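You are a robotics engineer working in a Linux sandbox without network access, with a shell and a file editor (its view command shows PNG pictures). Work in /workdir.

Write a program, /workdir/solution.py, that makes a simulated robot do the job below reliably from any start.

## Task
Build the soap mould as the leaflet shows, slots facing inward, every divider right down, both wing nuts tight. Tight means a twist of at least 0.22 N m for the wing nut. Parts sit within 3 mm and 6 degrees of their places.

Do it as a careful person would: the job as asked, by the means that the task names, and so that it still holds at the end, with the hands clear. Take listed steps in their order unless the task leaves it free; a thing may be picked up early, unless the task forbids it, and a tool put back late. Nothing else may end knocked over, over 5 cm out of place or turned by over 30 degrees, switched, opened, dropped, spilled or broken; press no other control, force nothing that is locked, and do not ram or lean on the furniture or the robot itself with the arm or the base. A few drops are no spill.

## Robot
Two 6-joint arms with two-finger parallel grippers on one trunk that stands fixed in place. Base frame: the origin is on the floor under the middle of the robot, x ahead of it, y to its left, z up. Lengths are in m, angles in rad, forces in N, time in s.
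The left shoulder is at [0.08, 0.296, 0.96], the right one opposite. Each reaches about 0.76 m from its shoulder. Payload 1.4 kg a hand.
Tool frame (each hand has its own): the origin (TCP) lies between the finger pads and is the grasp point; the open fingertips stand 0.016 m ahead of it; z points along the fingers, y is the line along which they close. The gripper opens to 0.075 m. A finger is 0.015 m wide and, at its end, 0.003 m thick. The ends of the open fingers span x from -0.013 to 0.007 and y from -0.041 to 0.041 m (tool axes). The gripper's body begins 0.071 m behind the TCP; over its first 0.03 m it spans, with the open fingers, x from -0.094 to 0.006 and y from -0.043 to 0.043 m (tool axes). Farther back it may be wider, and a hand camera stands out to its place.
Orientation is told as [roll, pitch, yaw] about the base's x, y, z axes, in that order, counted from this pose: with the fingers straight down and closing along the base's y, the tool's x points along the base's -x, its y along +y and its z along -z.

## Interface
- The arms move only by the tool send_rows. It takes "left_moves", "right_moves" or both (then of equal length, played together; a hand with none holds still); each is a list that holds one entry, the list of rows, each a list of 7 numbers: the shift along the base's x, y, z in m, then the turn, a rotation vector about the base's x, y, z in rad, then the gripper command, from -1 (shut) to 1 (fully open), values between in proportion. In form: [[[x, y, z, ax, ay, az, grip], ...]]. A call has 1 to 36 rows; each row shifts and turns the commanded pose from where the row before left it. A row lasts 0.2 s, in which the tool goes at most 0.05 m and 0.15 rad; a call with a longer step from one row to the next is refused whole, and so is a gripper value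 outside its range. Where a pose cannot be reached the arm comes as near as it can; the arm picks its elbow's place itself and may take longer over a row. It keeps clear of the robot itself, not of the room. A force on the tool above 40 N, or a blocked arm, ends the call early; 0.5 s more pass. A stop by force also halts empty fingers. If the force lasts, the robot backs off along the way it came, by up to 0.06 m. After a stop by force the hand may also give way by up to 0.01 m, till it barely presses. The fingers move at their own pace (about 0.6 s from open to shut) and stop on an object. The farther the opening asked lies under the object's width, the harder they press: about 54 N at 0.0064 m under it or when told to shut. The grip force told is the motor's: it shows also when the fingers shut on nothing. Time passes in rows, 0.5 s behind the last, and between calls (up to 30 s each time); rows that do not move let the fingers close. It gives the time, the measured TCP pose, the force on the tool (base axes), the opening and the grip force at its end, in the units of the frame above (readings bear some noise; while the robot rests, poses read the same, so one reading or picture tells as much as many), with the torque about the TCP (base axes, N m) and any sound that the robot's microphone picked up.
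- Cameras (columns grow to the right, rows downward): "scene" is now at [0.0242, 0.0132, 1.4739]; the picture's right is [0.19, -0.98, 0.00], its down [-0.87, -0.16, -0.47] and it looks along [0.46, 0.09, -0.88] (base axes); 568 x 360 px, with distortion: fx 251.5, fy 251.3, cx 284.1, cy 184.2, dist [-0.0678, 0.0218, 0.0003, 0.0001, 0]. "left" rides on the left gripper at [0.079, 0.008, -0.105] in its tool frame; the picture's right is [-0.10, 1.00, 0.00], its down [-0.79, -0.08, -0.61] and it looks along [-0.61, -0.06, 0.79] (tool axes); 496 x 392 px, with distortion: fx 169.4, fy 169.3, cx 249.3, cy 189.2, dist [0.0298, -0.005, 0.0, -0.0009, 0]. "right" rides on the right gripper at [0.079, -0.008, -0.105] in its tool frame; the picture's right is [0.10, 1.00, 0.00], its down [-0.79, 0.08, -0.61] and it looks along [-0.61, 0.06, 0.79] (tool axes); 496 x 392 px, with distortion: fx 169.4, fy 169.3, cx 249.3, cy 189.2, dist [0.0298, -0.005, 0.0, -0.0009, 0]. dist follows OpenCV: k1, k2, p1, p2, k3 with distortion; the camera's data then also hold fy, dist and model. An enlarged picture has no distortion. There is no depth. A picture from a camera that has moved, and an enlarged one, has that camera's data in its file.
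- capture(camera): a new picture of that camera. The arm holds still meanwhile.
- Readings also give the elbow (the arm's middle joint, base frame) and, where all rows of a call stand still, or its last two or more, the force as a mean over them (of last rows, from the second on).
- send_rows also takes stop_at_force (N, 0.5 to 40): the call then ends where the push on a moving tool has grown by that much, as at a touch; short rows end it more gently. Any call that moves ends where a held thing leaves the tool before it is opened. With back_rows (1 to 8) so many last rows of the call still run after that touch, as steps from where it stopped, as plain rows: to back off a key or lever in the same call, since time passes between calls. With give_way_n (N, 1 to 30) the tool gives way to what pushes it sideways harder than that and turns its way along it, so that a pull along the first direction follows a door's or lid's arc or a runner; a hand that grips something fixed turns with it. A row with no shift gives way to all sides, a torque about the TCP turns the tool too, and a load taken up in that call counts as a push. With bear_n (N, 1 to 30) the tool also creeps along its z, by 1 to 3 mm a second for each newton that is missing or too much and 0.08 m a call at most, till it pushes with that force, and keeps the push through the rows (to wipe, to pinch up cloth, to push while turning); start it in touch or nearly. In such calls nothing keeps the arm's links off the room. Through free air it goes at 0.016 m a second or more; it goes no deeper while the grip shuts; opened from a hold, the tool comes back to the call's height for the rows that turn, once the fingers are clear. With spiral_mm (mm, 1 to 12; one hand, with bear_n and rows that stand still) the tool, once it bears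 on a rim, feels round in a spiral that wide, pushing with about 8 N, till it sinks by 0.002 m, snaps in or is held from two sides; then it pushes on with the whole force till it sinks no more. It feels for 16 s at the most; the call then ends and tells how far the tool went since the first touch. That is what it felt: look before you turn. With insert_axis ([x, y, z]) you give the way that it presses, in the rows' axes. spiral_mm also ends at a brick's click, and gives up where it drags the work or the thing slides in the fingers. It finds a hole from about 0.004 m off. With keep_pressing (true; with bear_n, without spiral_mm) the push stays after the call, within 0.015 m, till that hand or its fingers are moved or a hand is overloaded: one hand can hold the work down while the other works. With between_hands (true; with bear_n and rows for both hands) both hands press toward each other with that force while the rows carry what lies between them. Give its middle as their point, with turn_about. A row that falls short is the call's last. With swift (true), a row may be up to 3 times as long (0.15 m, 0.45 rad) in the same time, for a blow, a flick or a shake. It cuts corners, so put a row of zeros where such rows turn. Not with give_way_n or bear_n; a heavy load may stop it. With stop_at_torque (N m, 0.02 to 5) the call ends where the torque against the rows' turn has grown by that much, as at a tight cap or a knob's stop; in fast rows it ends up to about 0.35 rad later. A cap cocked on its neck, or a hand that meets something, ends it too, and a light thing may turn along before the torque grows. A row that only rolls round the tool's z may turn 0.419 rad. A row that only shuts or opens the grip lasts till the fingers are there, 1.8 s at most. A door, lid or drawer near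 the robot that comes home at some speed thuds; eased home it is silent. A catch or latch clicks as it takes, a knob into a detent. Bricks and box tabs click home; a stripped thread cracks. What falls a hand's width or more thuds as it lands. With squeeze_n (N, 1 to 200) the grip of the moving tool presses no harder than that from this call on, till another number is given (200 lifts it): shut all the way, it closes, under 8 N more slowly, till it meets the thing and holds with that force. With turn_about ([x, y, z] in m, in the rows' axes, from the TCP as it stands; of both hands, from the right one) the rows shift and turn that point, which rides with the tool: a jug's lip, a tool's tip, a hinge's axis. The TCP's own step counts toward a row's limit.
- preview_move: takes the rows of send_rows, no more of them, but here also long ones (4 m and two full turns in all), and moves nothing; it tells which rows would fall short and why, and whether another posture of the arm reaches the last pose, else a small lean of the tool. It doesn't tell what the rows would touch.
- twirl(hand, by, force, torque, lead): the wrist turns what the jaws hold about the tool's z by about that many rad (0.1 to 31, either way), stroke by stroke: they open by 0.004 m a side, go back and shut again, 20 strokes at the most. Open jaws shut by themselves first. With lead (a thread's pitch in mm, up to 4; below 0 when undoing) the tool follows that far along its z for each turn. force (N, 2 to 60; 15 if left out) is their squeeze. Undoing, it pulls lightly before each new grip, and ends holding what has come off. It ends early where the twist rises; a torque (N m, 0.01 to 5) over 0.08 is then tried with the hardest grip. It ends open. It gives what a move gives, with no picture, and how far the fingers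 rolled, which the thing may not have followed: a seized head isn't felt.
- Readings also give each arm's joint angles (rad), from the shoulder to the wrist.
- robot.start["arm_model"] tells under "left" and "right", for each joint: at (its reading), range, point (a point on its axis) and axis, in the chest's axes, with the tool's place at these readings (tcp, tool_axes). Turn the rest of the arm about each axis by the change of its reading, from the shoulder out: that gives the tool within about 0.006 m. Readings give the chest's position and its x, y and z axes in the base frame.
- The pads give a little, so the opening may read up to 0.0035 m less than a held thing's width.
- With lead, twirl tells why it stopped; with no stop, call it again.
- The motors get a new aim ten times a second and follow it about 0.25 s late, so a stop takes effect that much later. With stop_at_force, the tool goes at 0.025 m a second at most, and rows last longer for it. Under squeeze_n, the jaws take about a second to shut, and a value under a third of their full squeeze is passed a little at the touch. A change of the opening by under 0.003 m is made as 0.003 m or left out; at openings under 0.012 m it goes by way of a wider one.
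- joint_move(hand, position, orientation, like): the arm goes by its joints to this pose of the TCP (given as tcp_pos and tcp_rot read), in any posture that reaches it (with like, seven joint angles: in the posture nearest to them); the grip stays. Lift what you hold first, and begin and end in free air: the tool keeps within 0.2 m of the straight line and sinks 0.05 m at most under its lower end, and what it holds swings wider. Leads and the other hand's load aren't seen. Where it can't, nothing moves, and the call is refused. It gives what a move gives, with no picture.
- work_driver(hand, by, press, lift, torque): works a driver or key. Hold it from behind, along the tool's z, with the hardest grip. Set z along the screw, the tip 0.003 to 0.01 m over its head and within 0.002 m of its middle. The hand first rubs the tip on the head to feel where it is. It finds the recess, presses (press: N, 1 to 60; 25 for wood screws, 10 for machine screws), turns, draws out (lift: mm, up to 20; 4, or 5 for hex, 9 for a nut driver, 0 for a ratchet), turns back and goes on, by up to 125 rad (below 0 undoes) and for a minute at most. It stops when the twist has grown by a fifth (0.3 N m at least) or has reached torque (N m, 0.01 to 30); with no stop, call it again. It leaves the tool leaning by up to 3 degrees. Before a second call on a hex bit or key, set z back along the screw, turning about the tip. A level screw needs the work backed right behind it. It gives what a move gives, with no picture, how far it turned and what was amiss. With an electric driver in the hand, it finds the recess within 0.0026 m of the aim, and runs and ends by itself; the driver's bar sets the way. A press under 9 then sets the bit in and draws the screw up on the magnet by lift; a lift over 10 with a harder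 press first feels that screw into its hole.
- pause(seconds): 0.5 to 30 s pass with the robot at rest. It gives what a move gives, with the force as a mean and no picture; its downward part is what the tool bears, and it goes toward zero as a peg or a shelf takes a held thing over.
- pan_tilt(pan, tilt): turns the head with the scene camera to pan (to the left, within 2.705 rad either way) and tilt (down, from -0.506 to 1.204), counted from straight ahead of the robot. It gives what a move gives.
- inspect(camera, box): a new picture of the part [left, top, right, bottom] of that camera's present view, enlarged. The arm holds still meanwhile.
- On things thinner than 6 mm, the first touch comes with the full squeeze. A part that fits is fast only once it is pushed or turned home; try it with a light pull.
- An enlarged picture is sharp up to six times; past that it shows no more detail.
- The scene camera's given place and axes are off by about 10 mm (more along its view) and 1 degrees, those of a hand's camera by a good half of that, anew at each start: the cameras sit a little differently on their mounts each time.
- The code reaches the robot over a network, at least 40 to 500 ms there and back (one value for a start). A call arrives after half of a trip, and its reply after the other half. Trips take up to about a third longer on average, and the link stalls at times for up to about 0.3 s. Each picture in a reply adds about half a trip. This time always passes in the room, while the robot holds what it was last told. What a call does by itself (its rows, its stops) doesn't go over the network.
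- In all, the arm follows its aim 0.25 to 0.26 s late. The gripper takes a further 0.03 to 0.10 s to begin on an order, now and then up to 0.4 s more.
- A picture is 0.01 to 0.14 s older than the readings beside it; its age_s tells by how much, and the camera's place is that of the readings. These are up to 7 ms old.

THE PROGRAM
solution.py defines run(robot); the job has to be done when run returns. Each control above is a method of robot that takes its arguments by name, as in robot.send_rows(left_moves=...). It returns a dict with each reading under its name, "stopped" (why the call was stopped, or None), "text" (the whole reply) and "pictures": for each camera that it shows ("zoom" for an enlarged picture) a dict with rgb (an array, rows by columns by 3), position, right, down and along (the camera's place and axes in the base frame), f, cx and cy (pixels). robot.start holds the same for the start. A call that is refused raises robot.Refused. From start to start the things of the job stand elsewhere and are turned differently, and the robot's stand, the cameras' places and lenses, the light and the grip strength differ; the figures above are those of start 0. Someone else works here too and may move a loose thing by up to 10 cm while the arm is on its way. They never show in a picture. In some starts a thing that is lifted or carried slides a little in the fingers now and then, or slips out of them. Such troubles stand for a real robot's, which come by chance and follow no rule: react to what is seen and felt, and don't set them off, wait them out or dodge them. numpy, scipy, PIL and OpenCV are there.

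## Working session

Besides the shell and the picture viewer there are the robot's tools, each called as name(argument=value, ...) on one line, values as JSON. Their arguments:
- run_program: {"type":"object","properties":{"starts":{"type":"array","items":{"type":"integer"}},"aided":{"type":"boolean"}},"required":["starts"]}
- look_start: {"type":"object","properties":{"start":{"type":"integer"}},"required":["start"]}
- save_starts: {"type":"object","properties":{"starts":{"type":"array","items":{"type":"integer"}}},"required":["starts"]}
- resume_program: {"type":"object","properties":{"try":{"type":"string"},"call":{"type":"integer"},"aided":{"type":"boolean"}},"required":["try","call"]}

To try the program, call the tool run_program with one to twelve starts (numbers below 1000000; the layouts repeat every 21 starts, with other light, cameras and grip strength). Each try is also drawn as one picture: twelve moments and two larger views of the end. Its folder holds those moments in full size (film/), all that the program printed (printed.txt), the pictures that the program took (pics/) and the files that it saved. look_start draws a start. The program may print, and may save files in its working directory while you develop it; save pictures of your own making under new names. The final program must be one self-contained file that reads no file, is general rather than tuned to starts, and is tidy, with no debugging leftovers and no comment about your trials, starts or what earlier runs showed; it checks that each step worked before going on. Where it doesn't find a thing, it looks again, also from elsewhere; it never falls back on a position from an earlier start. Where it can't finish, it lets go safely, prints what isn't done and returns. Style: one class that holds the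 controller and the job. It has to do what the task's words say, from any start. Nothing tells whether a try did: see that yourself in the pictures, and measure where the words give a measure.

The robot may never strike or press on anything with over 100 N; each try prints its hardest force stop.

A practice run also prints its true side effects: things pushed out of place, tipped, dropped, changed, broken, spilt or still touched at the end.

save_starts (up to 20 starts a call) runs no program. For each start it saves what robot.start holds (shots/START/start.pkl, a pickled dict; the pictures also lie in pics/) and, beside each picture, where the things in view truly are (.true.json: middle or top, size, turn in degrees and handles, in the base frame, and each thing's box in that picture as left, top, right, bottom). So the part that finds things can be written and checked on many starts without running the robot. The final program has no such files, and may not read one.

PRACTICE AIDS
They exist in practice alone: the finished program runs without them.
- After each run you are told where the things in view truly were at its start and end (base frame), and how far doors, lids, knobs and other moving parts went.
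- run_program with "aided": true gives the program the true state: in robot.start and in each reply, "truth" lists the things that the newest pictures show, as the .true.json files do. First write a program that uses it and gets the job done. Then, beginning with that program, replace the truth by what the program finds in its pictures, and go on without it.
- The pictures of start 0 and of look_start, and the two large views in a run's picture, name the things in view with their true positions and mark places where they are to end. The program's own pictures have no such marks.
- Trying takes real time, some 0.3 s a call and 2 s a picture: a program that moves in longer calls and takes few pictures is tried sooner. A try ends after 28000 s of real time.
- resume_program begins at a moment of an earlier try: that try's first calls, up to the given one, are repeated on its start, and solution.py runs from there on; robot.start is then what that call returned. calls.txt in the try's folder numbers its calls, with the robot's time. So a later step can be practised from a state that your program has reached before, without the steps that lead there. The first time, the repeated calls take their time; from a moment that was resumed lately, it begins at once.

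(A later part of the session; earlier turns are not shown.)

```bash
cd /workdir && cat src/d_parts.py src/f_find.py
```

```text
# ------------------------------------------------------------------ the hand and the parts (sizes in mm)

BOTH = (1, -1)


@lru_cache(None)
def jaws(opening):
    """The two fingers, in the tool's frame."""
    cuts = ((16, -4.7, 2.8, 0), (-1, -22.6, 5.6, 0.8), (-15, -31, 8.8, 0.8), (-28, -39.6, 14.6, 0.8), (-60, -90, 24, 0.8))
    return make_shape("jaws", GREY, [np.array([[x, way * (opening / 2 + y), z] for z, slant, thick, inner in pair
                                       for x, y in ((7, inner), (7, thick), (slant, inner), (slant, inner + 2))])
                             for way in BOTH for pair in zip(cuts, cuts[1:])], step=2.0)


WRIST = make_shape("wrist", GREY, [box(-94, 6, -52, 52, -101, -68), rod(-44, 36, -240, -101, 8),
                          box(60, 100, -28, 28, -126, -84), box(6, 80, -14, 14, -130, -100)], step=8.0)

BASE = make_shape("base", DARK, [rod(110 * way, 3.85, 22, 88) for way in BOTH] +
                  [box(-135, 135, -75, 75, 4, 14), box(-135, 135, -46.3, 46.3, 14, 22)] +
                  [box(-135, 135, 59.7 * way, 75 * way, 14, 22) for way in BOTH] +
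                  [box(122.7 * end, 135 * end, 46.3 * way, 59.7 * way, 14, 22) for end in BOTH for way in BOTH],
                  metal=(0, 1))
SIDE = make_shape("long side", LIGHT, [box(-122, 122, -6, 2, 0, 48), box(-122, 122, 2, 6, 0, 8)] +
                  [box(a * way, b * way, 2, 6, 8, 48) for a, b in ((2.7, 41.8), (47.2, 86.3), (97.7, 122)) for way in BOTH])
END = make_shape("short end", LIGHT, [box(-50, 50, -5, 1, 0, 40)] + [box(2.7 * way, 50 * way, 1, 5, 0, 40) for way in BOTH], step=2.0)
SPINE = make_shape("long divider", WHITE, [box(-90, 90, -2, 2, 0, 17.5)] +
                   [box(a * way, b * way, -2, 2, 17.5, 36) for a, b in ((2.7, 41.8), (47.2, 90)) for way in BOTH])
CROSS = make_shape("cross divider", PURPLE, [box(-50, 50, -2, 2, 18.5, 36), upright_plate(((-16, 36), (-14, 54), (14, 54), (16, 36)), 2)] +
                   [box(2.7 * way, 50 * way, -2, 2, 0, 18.5) for way in BOTH], step=2.0)
BAR = make_shape("clamp bar", DARK, [box(-68, 68, -9, 9, 6, 16)] + [box(60 * way, 68 * way, -9, 9, 0, 6) for way in BOTH],
                 rings=[(16, 4.6, 1), (6, 4.6, -1)], step=2.0)
WING = np.array([(6.2, 2.2), (11.7, 3.7), (18.65, 12.5), (18.1, 18.3), (13.9, 19.3), (6.2, 10.6)])
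NUT = make_shape("wing nut", GOLD, [np.vstack([rod(0, 7.5, 0, 9.3), rod(0, 6.75, 10.2, 10.2)[::2]])] +
                 [upright_plate(WING * (way, 1), 1.55) for way in BOTH], rings=[(10.2, 4.3, 1), (0, 4.3, -1)], step=1.2)
BLOCK = make_shape("divider block", LIGHT, [box(-35, 35, -61, 61, 0, 6)] +
                   [box(-35, 35, max(y - 14.3, -61), min(y + 14.3, 61), 6, 14) for y in (-68, -34, 0, 34, 68)])
LEAFLET = make_shape("leaflet", WHITE, [np.array([[x, y, z] for x in (-210, 210) for y, z in ((-97, 0), (97, 0), (0, 270), (50, 270))])],
                     step=10.0)
FLOOR = make_shape("floor", DARK, [box(-1000, 0, -1500, 1500, -2, -1)], step=500.0)


def look_alikes(shape, frames, yaws, slides=(0,)):
    """Poses of a shape, each turned about its middle by some yaws and slid along its length."""
    return [about(apply(frame, shape.middle), UP * yaw, slide * frame[:3, 0]) @ frame
            for frame, yaw, slide in product(frames, yaws, slides)]


def resting(shape, quarter):
    """The pose of a shape that lies on the origin, rolled by so many quarter turns about its length."""
    frame = pose(axes=turn([quarter * np.pi / 2, 0, 0]))
    return moved(frame, (*-apply(frame, shape.middle)[:2], -apply(frame, shape.corners)[:, 2].min()))


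for kind, quarters in ((BLOCK, [0]), (SIDE, [0, 1, 3]), (END, [0, 1, 3]), (SPINE, [1, 0]), (CROSS, [1, 0]),
                       (BAR, [0, 1, 2]), (NUT, [1, 0, 1.3])):
    kind.rests = [resting(kind, quarter) for quarter in quarters]
    kind.yaws = np.radians({GOLD: [0, 180, *range(30, 180, 30), *range(210, 360, 30)], LIGHT: [0, 180]}.get(kind.colour, [0]))
    kind.slides = np.array([0] if kind in (BLOCK, NUT) else [0, -12, 12, -24, 24, -36, 36]) * MM
BASE.rests, BASE.yaws, BASE.slides = [np.eye(4)], np.zeros(1), np.zeros(1)
LOOSE = (SIDE, END, SPINE, CROSS, BAR, NUT)
RACK = [(SPINE, level(0, 0.051, 0.006))] + [(CROSS, level(0, y, 0.006)) for y in (0.017, -0.017, -0.051)]

FIXED = np.full(6, 1e-5)
PLAY = np.array([0.7 * MM, 0.4 * MM, 0.4 * MM, 0.7 * DEG, 0.2 * DEG, 0.2 * DEG])
ON_THREAD = np.array([0.3 * MM, 0.3 * MM, 0.4 * MM, 0.3 * DEG, 0.3 * DEG, 8 * DEG])
ROCKING = np.array([0.01 * MM, 0.5 * MM, 0.01 * MM, 4 * DEG, 0.01 * DEG, 2 * DEG])
IN_HAND = np.array([1.5 * MM, 0.6 * MM, 0.3 * MM, 0.6 * DEG, 0.2 * DEG, 0.6 * DEG])
SLIPPED = np.array([4 * MM, 1 * MM, 4 * MM, 1.5 * DEG, 3 * DEG, 1.5 * DEG])
SINKING = np.array([1.5 * MM, 0.6 * MM, 4 * MM, 0.7 * DEG, 2 * DEG, 0.3 * DEG])


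def pinches(width, places, tilts, facing=np.eye(3), pad=(1, 16), spare=24, sink=0):
    """Grasps across a width, with the pad's point (tool x, z) at each of the places (x, y, z, cost) on a part.

    A positive tilt leans the hand toward its camera. The jaws first open wider by spare, and are set down
    deeper by sink, so that they feel the table.
    """
    return [Record(tool=pose(np.multiply(place, MM), facing @ turn(UP * flip) @ turn([0, -tilt * DEG, 0]) @ FINGERS_DOWN)
                   @ pose((-pad[0] * MM, 0, -pad[1] * MM)),
                   width=width * MM, opening=(width + spare) * MM, cost=cost, sink=sink * MM)
            for *place, cost in places for flip in (0, np.pi) for tilt in tilts]


def both_ways(z, costs):
    return [(x, 0, z, cost) for offset, cost in costs.items() for x in {offset, -offset}]


TILTS = (-30, -20, -10, 0, 10, 20, 30, 38, 45)
SIDE.grasps = pinches(12, both_ways(30, {0: 0, 25: 0, 55: 0.1, 72: 0.5}), TILTS)
END.grasps = pinches(10, both_ways(25, {0: 0, 20: 0.1, 28: 0.2, 38: 0.8}), TILTS)
SPINE.grasps = pinches(4, both_ways(21, {22: 0, 65: 0.5}), TILTS, spare=20)
CROSS.grasps = pinches(4, both_ways(40, {0: 0}), TILTS, spare=20)
BAR.grasps = pinches(18, both_ways(10, {0: 0, 22: 0.1, 45: 0.8}), TILTS)
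NUT.grasps = pinches(37, [(0, 0, 14, 0)], range(-130, 131, 5), turn(UP * np.pi / 2), pad=(1, 13), spare=16, sink=4)
TURNING = pinches(15, [(0, 0, 5.5, 0)], [0], pad=(1, 13), spare=20)
NUT.grasps += TURNING
BASE.grasps = [grasp for yaw in range(0, 180, 15)
               for grasp in pinches(8, both_ways(44, {110: 0}), TILTS[2:], turn(UP * yaw * DEG), pad=(0, 5), spare=30)]
for kind in (SIDE, END, SPINE, CROSS, BAR):
    for grasp in kind.grasps:  # the camera should see the end of the part that lies under it
        x, _, z = apply(inv(grasp.tool), kind.corners).T
        grasp.cost += min(3, 100 * max(0, (x - 0.15 * z).max() - 0.075))

SIDE.seats = [level(0, -0.053, 0.014), level(0, 0.053, 0.014, np.pi)]
END.seats = [level(0.092 * way, 0, 0.022, way * np.pi / 2) for way in BOTH]
SPINE.seats = [level(0, 0, 0.022)]
CROSS.seats = [level(x, 0, 0.022, np.pi / 2) for x in (0.0445, 0, -0.0445)]
BAR.seats = [level(0.11 * way, 0, 0.056, np.pi / 2) for way in BOTH]
NUT.seats = [level(0.11 * way, 0, 0.072) for way in BOTH]
SIDE.drop, END.drop, SPINE.drop, CROSS.drop, BAR.drop, NUT.drop = 0.008, 0.04, 0.04, 0.04, 0.026, 0.016

    def add_part(self, shape, frame=np.eye(4), on=None):
        """on is the part that carries this one; guesses are the poses it may have until it has been examined."""
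        part = Record(number=len(self.parts), shape=shape, pose=frame, on=on, held=None, guesses=[], done=False)
        self.parts.append(part)
        return part

    def group(self, part):
        """The part that stands on the table under this one, or itself, followed by all that it carries."""
        root = part.on or part
        return [root] + [other for other in self.parts if other.on is root]

    def take_stock(self):
        """Calibrates the arms and finds everything on the table."""
        shots = self.survey()
        base = self.calibrate(shots)
        self.top, leaflet = map_table([(shot.view, self.camera_of(shot)) for shot in shots])
        self.ground = self.top & footprint(box(0, 0.8, -ASIDE, ASIDE, 0, 0))
        self.ground &= ~footprint(apply(leaflet, box(-0.21, 0.21, -0.095, 0.4, 0, 0)))
        edge = self.top[:, CELLS[0] // 4:-CELLS[0] // 4].argmax(0) * CELL + CORNER[0]
        slope, middle = np.polyfit((np.arange(len(edge)) - len(edge) / 2) * CELL, edge, 1)
        self.floor = (FLOOR, level(middle, 0, TABLE, -slope))
        DEBUG('edge', middle, slope)
        known = [self.add_part(LEAFLET, leaflet), self.add_part(BASE, base)]
        self.base, self.block = known[1], self.add_part(BLOCK)
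        for shape, frame in RACK:
            self.add_part(shape, frame, self.block)
        for shape in (SIDE, SIDE, BAR, BAR, END, END, NUT, NUT):
            self.add_part(shape)
        self.search_table(shots, known)

    def search_table(self, shots, known):
        """Finds all but the known parts in the shots, and looks again from other places for any that are missing."""
        wanted = [self.group(part) for part in self.parts if not part.on and part not in known]
        for x in (0.4, 0.62, None):
            views = [(shot.view, self.camera_of(shot)) for shot in shots]
            missing = locate(views, self.top, self.ground, known, wanted)
            if not missing:
                return
            for arm, y in product(self.arms if x else [], (0.45, 0.25, 0.05)):
                point = np.array([x, y * arm.outward[0], TABLE])
                self.rest(self.other(arm))
                self.glide(arm, self.vantages(arm, point, 0.32)[0])
                shots.append(Record(arm=arm, angles=arm.angles, view=self.picture(arm)))
        raise Setback(f"a {missing[0][0].shape.name} is nowhere to be seen")

    @staticmethod
    def body(part):
        slack = PLAY if part.on else FIXED
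        if part.shape is NUT:
            slack = ON_THREAD if part.on else FIXED if part.pose[2, 2] > 0.7 else ROCKING
        return Record(shape=part.shape, pose=part.pose, held=False, slack=slack)

    def match(self, arm, views, group, doubt, reaches):
        """Fits a group of parts, which may have shifted on the table, and the hand's load to some views."""
        camera, centre = self.camera(arm), apply(group[0].pose, group[0].shape.middle)
        shifts = np.c_[np.eye(6)[:, :2] * doubt[0], np.r_[np.cross(UP, camera[:3, 3] - centre), UP] * doubt[1]]
        bodies = [self.body(part) for part in group]
        if arm.load:
            bodies.append(Record(shape=arm.load.shape, pose=inv(arm.mount) @ arm.load.held, held=True, slack=IN_HAND))
        near = [thing for thing in self.things(*(self.parts[part.number] for part in group))
                if norm(thing[1][:3, 3] - centre) < 0.25]
        covers = [(shape, inv(camera) @ frame) for shape, frame in near + [self.floor] + self.hand(self.tool(arm), arm.width)[:1]]
        steady = STEADY / 40 if group[0].shape is NUT else STEADY  # a nut is too small to tell its distance
        result = fit(views, camera, steady + shifts @ shifts.T, bodies, covers, reaches)
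        change = camera @ inv(result.camera)
        result.shift = about(centre, UP * turn_of(change), (apply(change, centre) - centre) * (1, 1, 0))
        result.fix, result.bodies = result.shift @ inv(change), bodies
        result.view, result.covers = views[-1], covers
        return result

    def accept(self, arm, group, result):
        """Takes a match for true: what is level in it goes to the parts, the rest corrects the arm."""
        for part, body in zip(group, result.bodies):
            part.pose = result.shift @ body.pose
        arm.fix = result.fix @ arm.fix
        if arm.load:
            arm.load.held = arm.mount @ result.bodies[-1].pose

    def look(self, arm, part, *spots, doubt=(4 * MM, 1.5 * DEG)):
        """Measures a part that is about where it was, with its group and the load. Says whether it was there.

        Each of the spots, which are sets of points, gets an enlarged picture.
        """
        group, views = self.group(part), []
        for points in spots or [apply(part.pose, part.shape.at)]:
            points = apply(inv(self.camera(arm)), points)
            spread = doubt[0] / np.median(norm(points, axis=1))
            views.append(self.picture(arm, points, 6 + 2 * spread * arm.lens.f))
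        result = self.match(arm, views, group, doubt, narrowing(2.5 * spread * views[-1].f))
        REPORT(self, arm, 'look', part, result)
        own = [body for body, member in zip(result.bodies, group) if part in (member, member.on)]
        if not (made_out(own) or made_out(result.bodies[:len(group)]) and own[0].match > 0.3):
            return None
        self.accept(arm, group, result)
        return result

    def go_and_see(self, part, distance, aside=0.0, slant=20 * DEG):
        """Brings the nearer hand's camera over a part. Returns that arm."""
        point = apply(part.pose, part.shape.middle)
        arm = min(self.arms, key=lambda each: norm(point - each.chain.points[0]))
        arm.fix, arm.opening = np.eye(4), WIDE_OPEN
        for posture in self.vantages(arm, point, distance, aside, slant):
            if self.room(self.hand(forward(arm.chain, posture), WIDE_OPEN), self.things()) >= 0.03:
                self.travel(arm, posture)
                return arm
        raise Setback(f"there is no place to look at the {part.shape.name} from")

    def choose(self, arm, part, guesses, margin):
        """Takes a picture, and accepts the guess at a part's pose that fits it best when moved by up to a margin.

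        Returns the two best poses, or none if the part is not there.
        """
        group = self.group(part)
        layout = [inv(part.pose) @ member.pose for member in group]
        points = np.vstack([apply(inv(self.camera(arm)) @ guess @ place, member.shape.at)
                            for guess in guesses for member, place in zip(group, layout)])
        spread = margin / np.median(norm(points, axis=1))
        view, results = self.picture(arm, points, 6 + spread * arm.lens.f), []
        for guess in guesses:
            trial = [Record(**vars(member) | dict(pose=guess @ place)) for member, place in zip(group, layout)]
            results.append(self.match(arm, [view], trial, (margin / 2, 8 * margin), narrowing(spread * view.f)))
        results.sort(key=lambda result: -sum(body.score for body in result.bodies))
        DEBUG('  scores', np.array([sum(body.score for body in result.bodies) for result in results[:8]]).round())
        REPORT(self, arm, 'choose', part, results[0])
        if not made_out(results[0].bodies):
            return []
        self.accept(arm, group, results[0])
        return [result.shift @ result.bodies[0].pose for result in results[:2]]

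    def examine(self, part):
        """Settles from close by how a part lies, out of its guesses and their look-alikes."""
        shape = part.shape
        for aside in (0, 45 * DEG, -45 * DEG):
            arm = self.go_and_see(part, 0.17 + 0.5 * shape.high[0], aside)
            best = self.choose(arm, part, look_alikes(shape, part.guesses or [part.pose], shape.yaws), 0.02)
            if best and self.choose(arm, part, look_alikes(shape, best, shape.yaws[:2], shape.slides), 0.007):
                part.guesses = []
                return
        raise Setback(f"the {shape.name} is not where it seemed to be")
```

```bash
cd /workdir && cat src/h_hand.py
```

```text
    # -------------------------------------------------------------- handling

    def approach(self, arm, part, tool, opening, sink=0.0):
        """Brings the open jaws round a part, to a tool pose in its frame, looking twice on the way down."""
        arm.opening = opening
        self.travel(arm, inverse(arm.chain, raised(part.pose @ tool, 0.055))[0])
        tip = apply(part.pose @ tool, (0, 0, 0.016))
        over = apply(part.pose, part.shape.corners)[:, 2].max() - tip[2] + 0.008
        if part.on or part.shape in (BASE, NUT):
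            there = self.look(arm, part, doubt=(6 * MM, 2 * DEG))
        else:
            there = self.choose(arm, part, look_alikes(part.shape, [part.pose], [0], part.shape.slides), 0.012)
        if there:
            self.settle(arm, raised(part.pose @ tool, over), within=2 * MM)
        if not (there and self.look(arm, part, doubt=(2 * MM, 1 * DEG))):
            raise Setback(f"the {part.shape.name} is no longer in its place")
        self.settle(arm, part.pose @ tool, within=1.5 * MM, tries=2)
        if sink:
            self.slide(arm, raised(part.pose @ tool, -sink), pace=0.1, shiver=0.7)
        miss = gap(self.tool(arm), part.pose @ tool)
        DEBUG('  approach miss', dev(inv(part.pose @ tool) @ self.tool(arm)), arm.force)
        if norm(miss[:3]) > 6 * MM + sink:
            raise Setback(f"the jaws did not get round the {part.shape.name}")

    def pick(self, plan, part):
        arm, grasp = plan.arm, plan.grasp
        self.approach(arm, part, plan.approach, WIDE_OPEN if max(map(abs, plan.slop)) > 20 else grasp.opening,
                      grasp.sink)
        self.grip(arm, 0, squeeze_n=20 if grasp.sink else 200)
        DEBUG('  width', arm.width, grasp.width)
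        if abs(arm.width - grasp.width + 1 * MM) > 2.8 * MM:
            raise Setback(f"the jaws did not shut on the {part.shape.name}")
        miss = gap(np.eye(4), inv(self.tool(arm)) @ part.pose @ plan.approach) * (1, 0, 1, 0, 1, 0)
        part.held, part.on, arm.load = pose(miss[:3], turn(miss[3:])) @ inv(grasp.tool), None, part
        arm.grasped = arm.width
        self.slide(arm, raised(self.tool(arm), 0.02), raised(self.tool(arm), 0.06), pace=0.35)
        self.check_load(arm)

    def check_load(self, arm):
        """Measures how the load sits in the jaws."""
        part = arm.load
        slack = SLIPPED * ((0.35, 1, 0.35, 1, 1, 1) if part.shape is NUT else 1)
        body = Record(shape=part.shape, pose=inv(arm.mount) @ part.held, held=True, slack=slack)
        view = self.picture(arm, apply(body.pose, part.shape.at))
        covers = [(jaws(round(arm.width / MM)), inv(arm.mount))]
        result = fit([view], np.eye(4), ROUGH, [body], covers, narrowing(0.04 * view.f))
        result.view, result.covers, result.bodies, result.shift, result.fix = view, covers, [body], np.eye(4), np.eye(4); REPORT(self, arm, 'load', part, result)
        if made_out([body]):
            part.held = arm.mount @ body.pose

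    def drop_load(self, arm):
        """Notes that the load no longer moves with the hand."""
        if arm.load:
            arm.load.pose, arm.load.held, arm.load = self.tool(arm) @ arm.load.held, None, None

    def release(self, arm, opening):
        """Takes the strain off the arm and opens the jaws."""
        self.glide(arm, self.posture(arm))
        self.drop_load(arm)
        self.grip(arm, opening)

    def withdraw(self, arm, lift=0.055):
        here = self.tool(arm)
        self.slide(arm, raised(here, 0.02), pace=0.25, shiver=0.7)
        self.slide(arm, raised(here, lift), pace=0.6)

    def let_go(self, arm, lift=0.055):
        self.release(arm, min(arm.width + RELEASE, WIDE_OPEN))
        self.withdraw(arm, lift)

    def put_down(self, arm, frame):
        """Sets the load on the table."""
        part = arm.load
        self.travel(arm, inverse(arm.chain, raised(frame @ inv(part.held), 0.05))[0])
        self.check_load(arm)
        self.settle(arm, raised(frame @ inv(part.held), 0.008), within=2 * MM)
        self.slide(arm, raised(frame @ inv(part.held), -0.007), pace=0.15, shiver=0.7)
        DEBUG('  put', dev(inv(frame) @ self.tool(arm) @ part.held), arm.force)
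        self.let_go(arm)
        rest = max(part.shape.rests, key=lambda entry: entry[2, :3] @ part.pose[2, :3])
        place = part.pose @ inv(rest)
        part.pose = level(*place[:2, 3], TABLE, yaw_of(place)) @ rest
        if not self.look(arm, part):
            raise Setback(f"the {part.shape.name} did not stay as it was set down")

    def lay_down(self, arm):
        """Sets the load on any free place that its grasp allows, upright if it can be."""
        part = arm.load
        for rests in ([np.eye(4)], part.shape.rests):
            frames, costs = self.spots(part, rests)
            frames = raised(frames, max(0, -apply(rests[0] @ inv(part.held), jaws(round(arm.width / MM)).corners)[:, 2].min()))
            cost, row = self.cheapest(arm, (frames @ inv(part.held))[:, None], costs[:, None], [arm.width + RELEASE], self.things())
            if cost[0] < np.inf:
                return self.put_down(arm, frames[row[0]])
        raise Setback(f"there is no place for the {part.shape.name}")

    def fetch(self, part, goals, extra=0.0):
        """Gets a part into a hand that can take it to one of the goals. Returns the plan for that."""
        for _ in range(4):
            if self.group(part)[0].guesses:
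                self.examine(self.group(part)[0])
            plan = self.plan(part, goals, extra)
            self.pick(plan, part)
            if plan.direct:
                return plan
            self.put_down(plan.arm, plan.goal)
        raise Setback(f"no grasp takes the {part.shape.name} to its place")

    def set_aside(self, part):
        """Moves a part to a free place; a nut is stood up on the way."""
        leans = [turn([angle * DEG, 0, 0]) for angle in ((-22, 22) if part.shape is NUT else (0,))]
        rests = [pose(-UP * (part.shape.corners @ lean[2]).min(), lean) for lean in leans]
        frames, costs = self.spots(part, rests)
        plan = self.fetch(part, frames, costs[:, None])
        self.put_down(plan.arm, plan.goal)

    # -------------------------------------------------------------- the base

    def choose_way(self):
        """Poses that lead the base, clear of the dividers' block, to where both arms can work all over it."""
        start, rack = self.base.pose, self.group(self.block)
        blocked = np.any([footprint(apply(part.pose, part.shape.corners)) for part in rack], 0)
        space = cv2.distanceTransform((~blocked).astype(np.uint8), cv2.DIST_L2, 5) * CELL
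        yaw = yaw_of(start) + wrap(np.pi / 2 - yaw_of(start), np.pi)
        rim, ways = BASE.at[BASE.at[:, 2] < 5 * MM], []
        loose = [apply(part.pose, part.shape.corners) for part in self.parts if part.shape in LOOSE and not part.on]
        for x, y in product(np.arange(0.35, 0.5, 0.01), np.arange(-0.06, 0.13, 0.02)):
            end = np.array([x, y, yaw])
            if not self.top[cells_of(apply(level(x, y, TABLE, yaw), 1.08 * rim))].all():
                continue
            first = np.r_[start[:2, 3], yaw_of(start)]
            for bend, via in enumerate(((first + end) / 2, (x, first[1], yaw), (first[0], y, yaw))):
                way = [level(a, b, TABLE, c) for a, b, c in np.r_[np.linspace(first, via, 12), np.linspace(via, end, 12)]]
                gaps = np.array([space[cells_of(apply(frame, rim))].min() for frame in way])
                tight = (min(0.04, gaps[0]) - gaps.min()).clip(0) + (0.04 - gaps[-1]).clip(0)
                swept = np.concatenate([apply(frame, 1.25 * rim[::8]) for frame in way])
                inside = hull_planes(np.vstack([swept - UP, swept + UP]))[None]
                in_the_way = sum(depth_in(inside, corners).max() > 0 for corners in loose)
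                ways.append((2 * x + abs(y) + 0.02 * bool(bend) + 8 * tight + 0.04 * in_the_way, way))
        if not ways:
            raise Setback("there is no room to work on the base")
        return min(ways, key=lambda entry: entry[0])[1]

    def drag(self, stud, shift):
        """Pulls the base along the table by one of its studs."""
        grasps = [grasp for grasp in BASE.grasps if grasp.tool[0, 3] * stud[0] > 0]
        tools = self.base.pose @ np.array([grasp.tool for grasp in grasps])
        options = []
        for arm, share in product(self.arms, (1, 0.6)):
            extra = self.effort(arm, pose(share * shift) @ tools) + [grasp.cost for grasp in grasps] + 8 * (1 - share)
            costs = self.cheapest(arm, tools[None], extra, [grasps[0].opening] * len(grasps), self.things())[0]
            options.append((costs.min(), arm, grasps[costs.argmin()], share))
        cost, arm, grasp, share = min(options, key=lambda entry: entry[0])
        if cost == np.inf:
            raise Setback("the base is out of reach")
        self.approach(arm, self.base, grasp.tool, grasp.opening)
        self.grip(arm, 0, squeeze_n=200)
        if arm.width < 4 * MM:
            raise Setback("the jaws did not shut on the stud")
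        start, before = self.tool(arm), self.base.pose
        self.slide(arm, moved(start, share * shift + 0.01 * unit(shift)), pace=0.25)
        done = (self.tool(arm) - start)[:3, 3] * (1, 1, 0)
        DEBUG('  dragged', arm.side, shift * 1e3, done * 1e3, arm.force)
        self.let_go(arm, 0.075)
        lever = 1.8 * before[:3, :3] @ stud
        spin = np.arctan2(np.cross(lever, done)[2], lever @ (lever + done))
        self.base.pose = about(apply(before, stud), UP * spin, done) @ before
        if not self.look(arm, self.base, doubt=(15 * MM, 6 * DEG)):
            raise Setback("the base is not where it was pulled to")
        DEBUG('  spin', spin / DEG, wrap(yaw_of(self.base.pose) - yaw_of(before)) / DEG)

    def bring_base(self):
        """Clears the way and draws the base within good reach."""
        way = self.choose_way()
        self.reserved = np.any([footprint(apply(frame, BASE.corners), 0.025) for frame in way], 0)
        for part in self.parts:
            if part.shape in LOOSE and not part.on and (self.reserved & footprint(apply(part.pose, part.shape.corners))).any():
                self.set_aside(part)
        studs = np.array([seat[:3, 3] for seat in NUT.seats])
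        track = np.array([apply(frame, studs) for frame in way])
        for _ in range(30):
            shifts = track - apply(self.base.pose, studs)
            lengths = norm(shifts, axis=2).max(1)
            DEBUG('base', self.base.pose[:2, 3] * 1e3, yaw_of(self.base.pose) / DEG, 'left', lengths[-1])
            if lengths[-1] < 0.015:
                self.reserved, self.base.done, self.workplace = False, True, self.base.pose
                return
            ahead = shifts[np.flatnonzero(lengths <= max(0.075, lengths.min() + 0.02))[-1]]
            pull = norm(ahead, axis=1) + 0.3 * (ahead * unit(studs * (1, 0, 0) @ self.base.pose[:3, :3].T)).sum(1)
            self.drag(studs[pull.argmax()], ahead[pull.argmax()])
        raise Setback("the base would not come nearer")

    # -------------------------------------------------------------- fitting the parts

    def watch(self, arm, part, frame, tools):
        """Brings an arm's camera to where it sees best how high a part is. The other hand keeps to the tool poses."""
        other, point = self.other(arm), apply(frame, part.shape.middle + UP * part.shape.drop / 2)
        hands = [self.hand(tool, other.width, other.load) for tool in tools]
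        bones = np.vstack([skeleton(other.chain, self.solve(other, tool)[0]) for tool in tools])
        arm.fix, arm.opening, options = np.eye(4), WIDE_OPEN, []
        postures = self.vantages(arm, point, 0.26)
        along, across, up = (((forward(arm.chain, postures) @ arm.mount)[:, :3, 3] - point) @ frame[:3, :3]).T ** 2
        across += along * (1 if part.shape is NUT else 0.05)
        for posture in postures[np.argsort(-across / (across + up) / np.sqrt(along + across + up))]:
            tool = forward(arm.chain, posture)
            hand = self.hand(tool, WIDE_OPEN)
            if (all(norm(posture - option[1]) > 0.3 for option in options)
                    and cdist(skeleton(arm.chain, posture), bones).min() > ELBOW_ROOM
                    and self.room(hand, sum(hands, []), 0.05) >= 0.05 and self.room(hand, self.things()) >= 0.03):
                back = inv(tool @ arm.mount)
                scene = [(shape, back @ place) for shape, place in self.things() + hands[0] + hand[:1]]
                rises = edges_in_sight(part.shape, back @ frame, scene)[1][:, 2]
                options.append((np.square(rises).sum() / norm(apply(back, point)), posture))
                if len(options) == 15:
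                    break
        if options:
            self.travel(arm, max(options, key=lambda option: option[0])[1], alone=False)
        DEBUG('  watch', np.array([round(o[0]) for o in options]), self.camera(arm)[:3, 3])

    def side_view(self, arm, part):
        """Measures with an arm's camera how high and how level a part is over the base. Returns its pose, if seen."""
        other, camera = self.other(arm), self.camera(arm)
        frame = self.tool(other) @ part.held if other.load else part.pose
        bodies = [self.body(each) for each in self.group(self.base) if each is not part]
        bodies.append(Record(shape=part.shape, pose=frame, held=False, slack=SINKING))
        hands = self.hand(self.tool(other), other.width) + self.hand(self.tool(arm), arm.width)[:1]
        covers = [(shape, inv(camera) @ place) for shape, place in hands + [self.floor]]
        points = apply(self.base.pose, BASE.at)
        points = points[norm((points - frame[:3, 3])[:, :2], axis=1) < 0.04 + 2 * part.shape.high[0]]
        view = self.picture(arm, apply(inv(camera), np.vstack([points, apply(frame, part.shape.corners)])), 6)
        result = fit([view], camera, ROUGH / 9, bodies, covers, narrowing(0.04 * view.f))
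        result.view, result.covers, result.bodies, result.shift, result.fix = view, covers, bodies, np.eye(4), np.eye(4); REPORT(self, arm, 'side', part, result); DEBUG('   change', dev(inv(frame) @ bodies[-1].pose))
        if not made_out(bodies[:-1]) or bodies[-1].support < 20:
            return None
        arm.fix = result.camera @ inv(camera) @ arm.fix
        if other.load:
            part.held = inv(self.tool(other)) @ bodies[-1].pose
        return bodies[-1].pose

    def over_seat(self, arm, seat, height, aside=(0, 0)):
        """The tool's pose that has the load at a height over its seat."""
        return self.base.pose @ seat @ pose((*aside, height)) @ inv(arm.load.held)

    def sight_seat(self, arm, seat, doubt):
        """Measures the load and its seat through the holding hand's camera, the end under the camera closely."""
        part = arm.load
        points = np.vstack([apply(frame, part.shape.at) for frame in (self.base.pose @ seat, self.tool(arm) @ part.held)])
        _, down, along = apply(inv(self.camera(arm)), points).T
        nearest = points[down / along < (down / along).min() + 0.25]
        spots = [points, nearest] if doubt[0] < 3 * MM else [np.vstack([points, apply(self.base.pose, BASE.corners)])]
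        if not self.look(arm, self.base, *spots, doubt=doubt):
            raise Setback("the base is no longer in its place")

    def height_over(self, arm, part, seat):
        """How far the part's higher end is from being right down, as an arm's camera sees it or the other arm feels it."""
        frame, other = self.side_view(arm, part), self.other(arm)
        if frame is None and not other.load:
            return np.inf
        frame = inv(self.base.pose @ seat) @ (self.tool(other) @ part.held if other.load else frame)
        DEBUG('  at', dev(frame), other.force)
        return frame[2, 3] + abs(frame[2, 0]) * part.shape.high[0]

    def line_up(self, arm, seat):
        """Brings the load over its seat, which is a pose in the base's frame."""
        self.travel(arm, inverse(arm.chain, self.over_seat(arm, seat, max(arm.load.shape.drop + 0.025, 0.05)))[0])
        self.check_load(arm)
        self.sight_seat(arm, seat, (6 * MM, 2 * DEG))

    def feel_in(self, arm, seat, rim, radius):
        """Sets the load lightly on a rim at a height over its seat, and circles there so that it drops in."""
        self.settle(arm, self.over_seat(arm, seat, rim + 0.005))
        self.sight_seat(arm, seat, (2 * MM, 0.7 * DEG))
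        self.settle(arm, self.over_seat(arm, seat, rim + 0.0015), within=0.9 * MM)
        DEBUG('  from', dev(inv(self.base.pose @ seat) @ self.tool(arm) @ arm.load.held))
        circling = [self.over_seat(arm, seat, rim - 0.004, radius * np.sin(k * np.pi / 24) * np.array([np.cos(k), np.sin(k)]))
                    for k in range(24 if radius else 1)]
        self.slide(arm, *circling, self.over_seat(arm, seat, rim - 0.009), pace=0.05, shiver=1)

    def lower(self, arm, seat, depth, more_tools=()):
        """Lowers the load into its seat, watched by the other hand, until it is less than a depth over it."""
        part, rim, other = arm.load, arm.load.shape.drop, self.other(arm)
        self.line_up(arm, seat)
        tools = [self.over_seat(arm, seat, height) for height in (0, 0.04, 0.09)]
        self.watch(other, part, self.base.pose @ seat, [*tools, *more_tools])
        self.side_view(other, part)
        for radius in FEELING:
            self.feel_in(arm, seat, rim, radius)
            height = self.height_over(other, part, seat)
            if height < rim - 2.2 * MM:
                self.slide(arm, self.over_seat(arm, seat, depth - 0.011), pace=0.12, shiver=1, stop_at_force=15)
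                height = self.height_over(other, part, seat)
            if height < depth:
                return
            rim = min(height, part.shape.drop)
        raise Setback(f"the {part.shape.name} would not go in")

    def insert(self, arm, seat):
        """Puts the load into its seat, lets go, and makes sure that it is right down."""
        part, other = arm.load, self.other(arm)
        self.lower(arm, seat, 3.3 * MM)
        self.let_go(arm)
        part.pose, part.on = self.base.pose @ seat, self.base
        if self.height_over(other, part, seat) > 1.8 * MM:
            self.rest(other)
            self.watch(arm, part, part.pose, [self.tool(other)])
            if (height := self.height_over(arm, part, seat)) > 2 * MM:
                part.pose = raised(part.pose, min(height, 0.005))
                raise Setback(f"the {part.shape.name} did not stay right down")

    def free_seats(self, part):
        placed = [inv(self.base.pose) @ other.pose for other in self.group(self.base)
                  if other.shape is part.shape and other is not part]
        return [seat for seat in part.shape.seats if all(norm((seat - frame)[:2, 3]) > 0.025 for frame in placed)]

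    def fit_in(self, part):
        """Puts a part into one of the free seats."""
        seats = self.free_seats(part)
        if part.shape not in (SIDE, END):
            seats += [seat @ level(0, 0, 0, np.pi) for seat in seats]
        plan = self.fetch(part, self.base.pose @ np.array(seats))
        self.insert(plan.arm, seats[plan.index])
        part.done = True
```

```bash
cd /workdir && cat src/g_plan.py src/i_nut.py src/j_job.py src/z_run.py x/dbg.py x/e9.py st.py
```

```text
    # -------------------------------------------------------------- planning

    def effort(self, arm, tools):
        """How awkward it is to come down on each tool pose; infinite out of reach."""
        room = np.minimum(inverse(arm.chain, tools)[1], inverse(arm.chain, raised(tools, 0.06))[1])
        return np.where(room > 0.04, 0.15 / room.clip(0.04, 0.5) + 3 * (1 + tools[..., 2, 2]), np.inf)

    def cheapest(self, arm, tools, extra, openings, things):
        """In each column of a table of tool poses the best one that is in reach and free: its cost and its row."""
        table = self.effort(arm, tools) + extra
        costs, rows = np.full(len(openings), np.inf), np.zeros(len(openings), int)
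        for column, opening in enumerate(openings):
            for row in np.argsort(table[:, column])[:4]:
                if table[row, column] < costs[column] and table[row, column] < costs.min() + 6:
                    room = self.room(self.hand(tools[row, column], opening), things, 0.015)
                    cost = table[row, column] + 6 * (1 - room / 0.015) ** 2
                    if room > 1.2 * MM and cost < costs[column]:
                        costs[column], rows[column] = cost, row
        return costs, rows

    def spots(self, part, rests):
        """Free places on the table for a part in the given rests, and a cost for each."""
        blocked = ~self.ground | self.reserved
        for shape, frame in self.things(part):
            blocked |= footprint(apply(frame, shape.corners), 0.025 * (shape is BASE))
        space = cv2.distanceTransform((~blocked).astype(np.uint8), cv2.DIST_L2, 5) * CELL
        x, y, yaw = (a.ravel() for a in np.meshgrid(np.arange(0.24, 0.57, 0.03), np.arange(-0.54, 0.55, 0.03),
                                                    np.arange(12) * 30 * DEG))
        places = pose(np.c_[x, y, 0 * x + TABLE], turn(np.outer(yaw, UP)))
        length = part.shape.high[0]
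        gaps = np.min([space[cells_of(places[:, :3, 3] + along * places[:, :3, 0])]
                       for along in np.linspace(-length, length, 11)], 0) - np.ptp(apply(rests[0], part.shape.corners)[:, 1]) / 2
        costs = 2 * norm(places[:, :2, 3] - part.pose[:2, 3], axis=1) + 30 * (0.05 - gaps).clip(0) + 3 * np.abs(x - 0.38)
        costs += 20 * (np.min([norm(places[:, :2, 3] - arm.chain.points[0, :2], axis=1) for arm in self.arms], 0) - 0.42).clip(0)
        free = gaps > 0.02
        return np.concatenate([places[free] @ rest for rest in rests]), np.tile(costs[free], len(rests))

    def plan(self, part, goals, extra=0.0):
        """Chooses the arm and the grasp that take a part to one of the goals, or else to a handier place.

        extra is a cost for each arm, goal and grasp.
        """
        grasps = part.shape.grasps
        tools, costs = np.array([grasp.tool for grasp in grasps]), np.array([grasp.cost for grasp in grasps])
        wide, narrow = [grasp.opening for grasp in grasps], [grasp.width + RELEASE for grasp in grasps]
        things = self.things(part)
        slops = [(yaw, roll) for yaw, roll in SLOPS if not part.on or abs(yaw) <= 20 and abs(roll) <= 8]
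        tips = apply(part.pose, (tools @ (0, 0, 0.01, 1))[:, :3])
        spins = [turn_of(turn(UP * yaw * DEG) @ turn(part.pose[:3, 0] * roll * DEG)) for yaw, roll in slops]
        if part.shape is NUT:  # the jaws stay level on a nut that has rolled
            slops, spins = slops[:1], [np.cross(part.pose[:3, 0], unit(part.pose[:3, 0] * (1, 1, 0)))]
        approaches = np.array([[about(tip, spin) for tip in tips] for spin in spins]) @ part.pose @ tools
        lowest = (approaches[..., 2, :] @ np.array([(-0.0047, 0, 0.016, 1), (0.007, 0, 0.016, 1)]).T).min(-1)
        approaches[..., 2, 3] += (TABLE - lowest).clip(0, 4 * MM)
        penalty = np.array([[(abs(yaw) / 15 + abs(roll) / 8) + 2 * bool(yaw or roll)] for yaw, roll in slops])
        picks = [self.cheapest(arm, approaches, costs + penalty, wide, things) for arm in self.arms]

        def best(frames, puts):
            totals = np.array([pick[0] + put[0] for pick, put in zip(picks, puts)])
            side, column = np.unravel_index(totals.argmin(), totals.shape)
            row = picks[side][1][column]
            return Record(cost=totals.min(), arm=self.arms[side], grasp=grasps[column], index=puts[side][1][column],
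                          goal=frames[puts[side][1][column]], slop=slops[row],
                          approach=inv(part.pose) @ approaches[row, column], direct=frames is goals)

        puts = [self.cheapest(arm, goals[:, None] @ tools, costs + more, narrow, things)
                for arm, more in zip(self.arms, np.broadcast_to(extra, (2, len(goals), len(grasps))))]
        plans = [best(goals, puts)]
        if plans[0].cost > 3 + np.min(extra):
            upright = part.pose[2, 2] > 0.7 or part.shape is not NUT
            frames, detours = self.spots(part, [np.eye(4)] if upright else NUT.rests[:1])
            table = frames[:, None] @ tools
            onward = np.min([(self.effort(arm, table) + put[0]).min(1) for arm, put in zip(self.arms, puts)], 0)
            plans.append(best(frames, [self.cheapest(arm, table, (detours + onward + 2)[:, None], narrow, things)
                                       for arm in self.arms]))
        plan = min(plans, key=lambda entry: entry.cost)
        DEBUG('plan', part.shape.name, np.array([p.cost for p in plans]), plan.arm.side, 'slop', plan.slop, 'tip', plan.grasp.tool[:3, 3] * 1e3,
              'tilt', [round(np.arcsin(-(T @ plan.grasp.tool)[2, 0]) / DEG) for T in (part.pose, plan.goal)], 'to', plan.goal[:3, 3] * 1e3, round(yaw_of(plan.goal) / DEG))
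        if plan.cost == np.inf:
            raise Setback(f"the {part.shape.name} is out of reach")
        return plan

    # -------------------------------------------------------------- the wing nuts

    def turning(self, seat, height, yaws, tool=TURNING[0].tool):
        """The tool's poses on a nut at a height over its seat, for each of some yaws."""
        return self.base.pose @ seat @ pose(UP * height, turn(np.outer(yaws, UP))) @ tool

    def stands(self, seats):
        """For each arm and nut's seat: the effort of a stroke, the arm, and the seat turned to face that arm."""
        for arm, seat in product(self.arms, seats):
            x, y, _ = seat[:3, 3] - apply(inv(self.base.pose), arm.chain.points[0])
            facing = level(*seat[:3, 3], np.arctan2(y, x))
            yield self.effort(arm, self.turning(facing, 0, STROKE)).max(), arm, facing

    def nut_state(self, arm, part, seat):
        """A nut's height over its seat and its yaw there."""
        frame = inv(self.base.pose @ seat) @ (self.tool(arm) @ part.held if arm.load else part.pose)
        return frame[2, 3], yaw_of(frame)

    def start_nut(self, part):
        """Stands a nut up, takes it by its boss and slips it on a free stud. Returns the arm and the seat."""
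        for _ in range(5):
            if part.guesses:
                self.examine(part)
            if part.pose[2, 2] > 0.7:
                break
            self.set_aside(part)
        else:
            raise Setback("the wing nut would not stand up")
        goals = list(product(self.stands(self.free_seats(part)), (0, np.pi)))
        extra = np.full((2, len(goals), len(NUT.grasps)), np.inf)
        for k, ((effort, arm, _), _) in enumerate(goals):
            extra[self.arms.index(arm), k, -len(TURNING):] = effort
        plan = self.fetch(part, np.array([self.base.pose @ stand[2] @ level(0, 0, 0, flip) for stand, flip in goals]), extra)
        _, arm, seat = goals[plan.index][0]
        part.held = part.held @ level(0, 0, 0, np.pi * (part.held[0, 0] > 0))
        self.lower(arm, seat @ level(0, 0, 0, STROKE[0]), NUT.drop - 4.5 * MM, self.turning(seat, 0.01, STROKE[::3]))
        part.on = self.base
        return arm, seat

    def take_nut(self, arm, part, seat):
        """Turns the open jaws back round a nut on its stud and shuts them on it."""
        def state():
            height, yaw = self.nut_state(arm, part, seat)
            return max(height, 2 * MM), wrap(yaw - 15 * DEG, np.pi) + 15 * DEG

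        now = yaw_of(inv(self.base.pose @ seat) @ self.tool(arm) @ inv(TURNING[0].tool))
        height, yaw = state()
        self.slide(arm, *self.turning(seat, height + 0.007, np.linspace(now, yaw, 9)))
        if not self.look(arm, part, apply(part.pose, box(*[-0.02, 0.02] * 3)), doubt=(2.5 * MM, 1 * DEG)):
            raise Setback("the wing nut is not on its stud")
        height, yaw = state()
        self.settle(arm, self.turning(seat, height, [yaw])[0])
        self.grip(arm, 0, squeeze_n=200)
        DEBUG('  nut', round(height * 1e3, 2), round(yaw / DEG), 'width', arm.width)
        if abs(arm.width - TURNING[0].width + 1 * MM) > 2.5 * MM:
            raise Setback("the jaws did not shut on the wing nut")
        part.held, arm.load = inv(self.tool(arm)) @ self.base.pose @ seat @ level(0, 0, height, yaw), part
        arm.grasped = arm.width

    def twist(self, arm):
        """The mean torque against a clockwise turn, with the hand at rest."""
        readings = []
        for _ in range(3):
            self.send(arm, [arm.aim] * 2)
            readings.append(arm.torque[2])
        return np.mean(readings)

    def stroke(self, arm, seat, idle):
        """Turns the held nut by up to half a turn. Says whether it is tight; idle collects the free torques."""
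        part = arm.load
        height, yaw = self.nut_state(arm, part, seat)
        way = self.turning(seat, height - 0.003, np.linspace(yaw, STROKE[-1], 13)[1:], inv(part.held))
        if not self.slide(arm, *way, pace=0.7 if height > 3.5 * MM else 0.25, stop_at_torque=0.15):
            idle.append(arm.torque[2])
            return False
        friction, start = np.clip(np.median(idle), 0.04, 0.15), self.base.pose
        for step in np.arange(self.nut_state(arm, part, seat)[1], STROKE[-1], -8 * DEG):
            self.slide(arm, *self.turning(seat, height, [step - 8 * DEG], inv(part.held)), pace=0.2)
            twist = self.twist(arm) - friction
            DEBUG('  twist', round(step / DEG), round(twist, 3), 'friction', friction, 'lag', ((arm.aim - arm.angles) / DEG).round(1)[5])
            if twist > TIGHT + 0.02:
                self.look(arm, self.base, doubt=(4 * MM, 4 * DEG))
                spun = abs(wrap(yaw_of(self.base.pose) - yaw_of(start))) > 4 * DEG
                if twist > TIGHT + 0.12 or spun:
                    return True
        return False

    def fasten(self, part):
        """Screws a nut down in strokes of half a turn until it is tight."""
        if part.on:
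            seat = min(NUT.seats, key=lambda each: norm((self.base.pose @ each - part.pose)[:3, 3]))
            _, arm, seat = min(self.stands([seat]), key=lambda stand: stand[0])
            arm.opening = NUT_OPEN
            self.travel(arm, inverse(arm.chain, self.turning(seat, 0.06, [0])[0])[0])
            self.look(arm, self.base, doubt=(6 * MM, 2 * DEG))
            self.watch(self.other(arm), part, part.pose, [*self.turning(seat, 0.01, STROKE[::3]), self.tool(arm)])
        else:
            arm, seat = self.start_nut(part)
        idle = [0.08]
        for _ in range(24):
            if not arm.load:
                self.take_nut(arm, part, seat)
            tight = self.stroke(arm, seat, idle)
            part.done = self.height_over(self.other(arm), part, seat) < 3.5 * MM and tight
            frame = level(0, 0, *self.nut_state(arm, part, seat))
            self.release(arm, NUT_OPEN)
            part.pose = self.base.pose @ seat @ frame
            if part.done:
                return self.withdraw(arm)
        raise Setback("the wing nut would not go tight")

    # -------------------------------------------------------------- the whole job

    def free_hands(self):
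        """Empties both hands and folds the arms. A part that is still well held is set down first."""
        for arm in self.arms:
            if arm.load and (arm.load.on or arm.width < arm.grasped - 2 * MM):
                self.drop_load(arm)
            if self.tool(arm)[2, 3] < TABLE + 0.12:
                if not arm.load:
                    self.release(arm, min(arm.width + RELEASE, WIDE_OPEN))
                self.withdraw(arm)
        for arm in self.arms:
            if arm.load:
                self.lay_down(arm)
        for arm in self.arms:
            self.rest(arm)

    def recover(self):
        """Finds out anew where everything is."""
        self.free_hands()
        self.search_table(self.survey(), self.parts[:1])
        self.examine(self.base)
        if self.base.done and not any(part.shape is BAR for part in self.group(self.base)):
            self.base.done = norm(apply(self.base.pose, BASE.corners) - apply(self.workplace, BASE.corners), axis=1).max() < 0.04

    def work(self):
        """Goes through the leaflet's steps from wherever the job stands."""
        if self.parts:
            self.recover()
        else:
            self.take_stock()
        SAVE(self, 'stock')
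        if not self.base.done:
            self.bring_base()
            SAVE(self, 'base')
        for shape in LOOSE:
            while left := [part for part in self.parts if part.shape is shape and not part.done]:
                part = min(left, key=lambda each: (each.on is not self.base, each.pose[0, 3]))
                (self.fasten if shape is NUT else self.fit_in)(part)
                SAVE(self, shape.name)

    def build(self):
        for _ in range(SETBACKS):
            try:
                self.work()
                break
            except (Setback, self.robot.Refused) as trouble:
                print(f"Setback: {trouble}.")
                TROUBLE(self)
        for _ in range(3):
            with suppress(Setback, self.robot.Refused):
                self.free_hands()
                break
        left = [part.shape.name for part in self.parts if part.shape in LOOSE and not part.done]
        print("Not done: " + ", ".join(left) + "." if left else "The mould is built." if self.parts else "Nothing is done.")


def run(robot):
    MouldBuilder(robot).build()


import pickle,os,sys,time
np.set_printoptions(precision=2,suppress=True,linewidth=200)
DEBUG=print
_n=[0]; _calls=[0]; KEEP=[]
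_SHAPES=dict(BASE=BASE,SIDE=SIDE,END=END,SPINE=SPINE,CROSS=CROSS,BAR=BAR,NUT=NUT,BLOCK=BLOCK,LEAFLET=LEAFLET,FLOOR=FLOOR)
def _name(S): return next((k for k,v in _SHAPES.items() if v is S),None)
def _draw(v,scene,res=None,text=None):
    img=v.image.clip(0,255).astype(np.uint8)
    for k,s in res.searches:
        S,T=scene[k]; uv=project(v,apply(T,S.at[s.index]))
        for p,c,t in zip(uv,s.counts,s.trust):
            if abs(p).max()<5000: cv2.circle(img,tuple(int(round(x*8)) for x in p),6,((0,255,0) if t>.05 else (255,0,0)) if c else ((0,200,255) if t>.05 else (0,0,255)),-1,cv2.LINE_AA,3)
    if text: cv2.putText(img,text,(3,14),0,0.5,(255,255,0),1,cv2.LINE_AA)
    return img
def dev(T): g=gap(np.eye(4),T); return np.r_[g[:3]*1e3,g[3:]/DEG].round(1)
def REPORT(m,arm,what,part,r):
    os.makedirs('dbg',exist_ok=True); _n[0]+=1
    scene=[(b.shape,b.pose if b.held else inv(r.camera)@b.pose) for b in r.bodies]
    c=pose(apply(r.bodies[0].pose,r.bodies[0].shape.middle))
    print(f'#{_n[0]}',what,arm.side[0],_name(part.shape),f'z{r.view.f/arm.lens.f:.1f}',' '.join(f'{b.match:.2f}/{b.support:.0f}' for b in r.bodies),'shift',dev(inv(c)@r.shift@c)[[0,1,5]],'fix',dev(inv(c)@r.fix@c)[2:5],
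          *(['held',dev(inv(arm.load.held)@arm.mount@r.bodies[-1].pose)] if arm.load else []))
    cv2.imwrite('dbg/%03d.jpg'%_n[0],_draw(r.view,scene,r,'%d %s %s'%(_n[0],what,_name(part.shape)))[...,::-1],[cv2.IMWRITE_JPEG_QUALITY,90])
    with open('dbg/%03d.pkl'%_n[0],'wb') as f: _P(f).dump(dict(what=what,table=r.view.table,image=r.view.image.round().clip(0,255).astype(np.uint8),f=r.view.f,centre=r.view.centre,scene=scene,camera=r.camera,
          covers=[(S if _name(S) else round(arm.width*1e3),T) for S,T in r.covers],held=[b.held for b in r.bodies]))
class _P(pickle.Pickler):
    def persistent_id(self,o): return _name(o) if isinstance(o,Record) else None
class _U(pickle.Unpickler):
    def persistent_load(self,k): return _SHAPES[k]
class Counted:
    def __init__(s,r): s.r=r; s.start=r.start; s.Refused=r.Refused
    def __getattr__(s,k):
        def f(**kw): _calls[0]+=1; return getattr(s.r,k)(**kw)
        return f
def SAVE(m,name=''):
    d={k:v for k,v in vars(m).items() if k not in('robot','reply','recover')}
    with open(f'state{_calls[0]}.pkl','wb') as f: _P(f).dump((d,_calls[0]))
    print('== saved',name,'call',_calls[0],'t',m.reply['time'])
def TROUBLE(m):
    import traceback; print('  in',' > '.join(f.name for f in traceback.extract_tb(sys.exc_info()[2])),'call',_calls[0],'t',m.reply['time'])
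    SAVE(m,'trouble')
    _troubles[0]+=1
    if _troubles[0]>=MAXT: raise SystemExit
_troubles=[0]; MAXT=4
def BEGIN(robot):
    """fresh builder, or the one saved at the moment this run resumes from"""
    robot=Counted(robot)
    if robot.start['time']<0.5: return MouldBuilder(robot),True
    m=MouldBuilder.__new__(MouldBuilder); d,_calls[0]=_U(open(open('/workdir/x/resume.txt').read().split()[0],'rb')).load()
    vars(m).update(d); m.robot=robot; m.note(robot.start); return m,False
def LAG(m,arm):
    g=gap(forward(arm.chain,arm.aim),forward(arm.chain,arm.angles)); t=[l for l in m.reply['text'].split('\n') if 'out of reach' in l]
    if norm(g[:3])>0.03 or t or (m.reply['stopped'] and 'torque' not in m.reply['stopped']):
        print('  LAG call',_calls[0],arm.side,(g[:3]*1e3).round(),'q',(arm.aim/DEG).round(),m.reply['stopped'],t and t[0][t[0].find('('):][:120])
def run(robot):
    m,fresh=BEGIN(robot)
    if not fresh:
        for p in m.parts:
            if not hasattr(p,'done'): p.done=p is m.base or p.on is m.base
        rec=m.recover
        def once(): m.__dict__.pop('recover')
        if 'trouble' not in open('/workdir/x/resume.txt').read(): m.recover=once
    try: m.build()
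    except SystemExit: print('gave up')
    print('\n'*1500)
"""load a saved state offline: m=load(run,start,call)"""
import solution as S, numpy as np
from solution import *
def load(run,start,call):
    m=MouldBuilder.__new__(MouldBuilder); d,_=S._U(open(f'/workdir/runs/{run:03d}_start{start}/state{call}.pkl','rb')).load(); vars(m).update(d); return m
```

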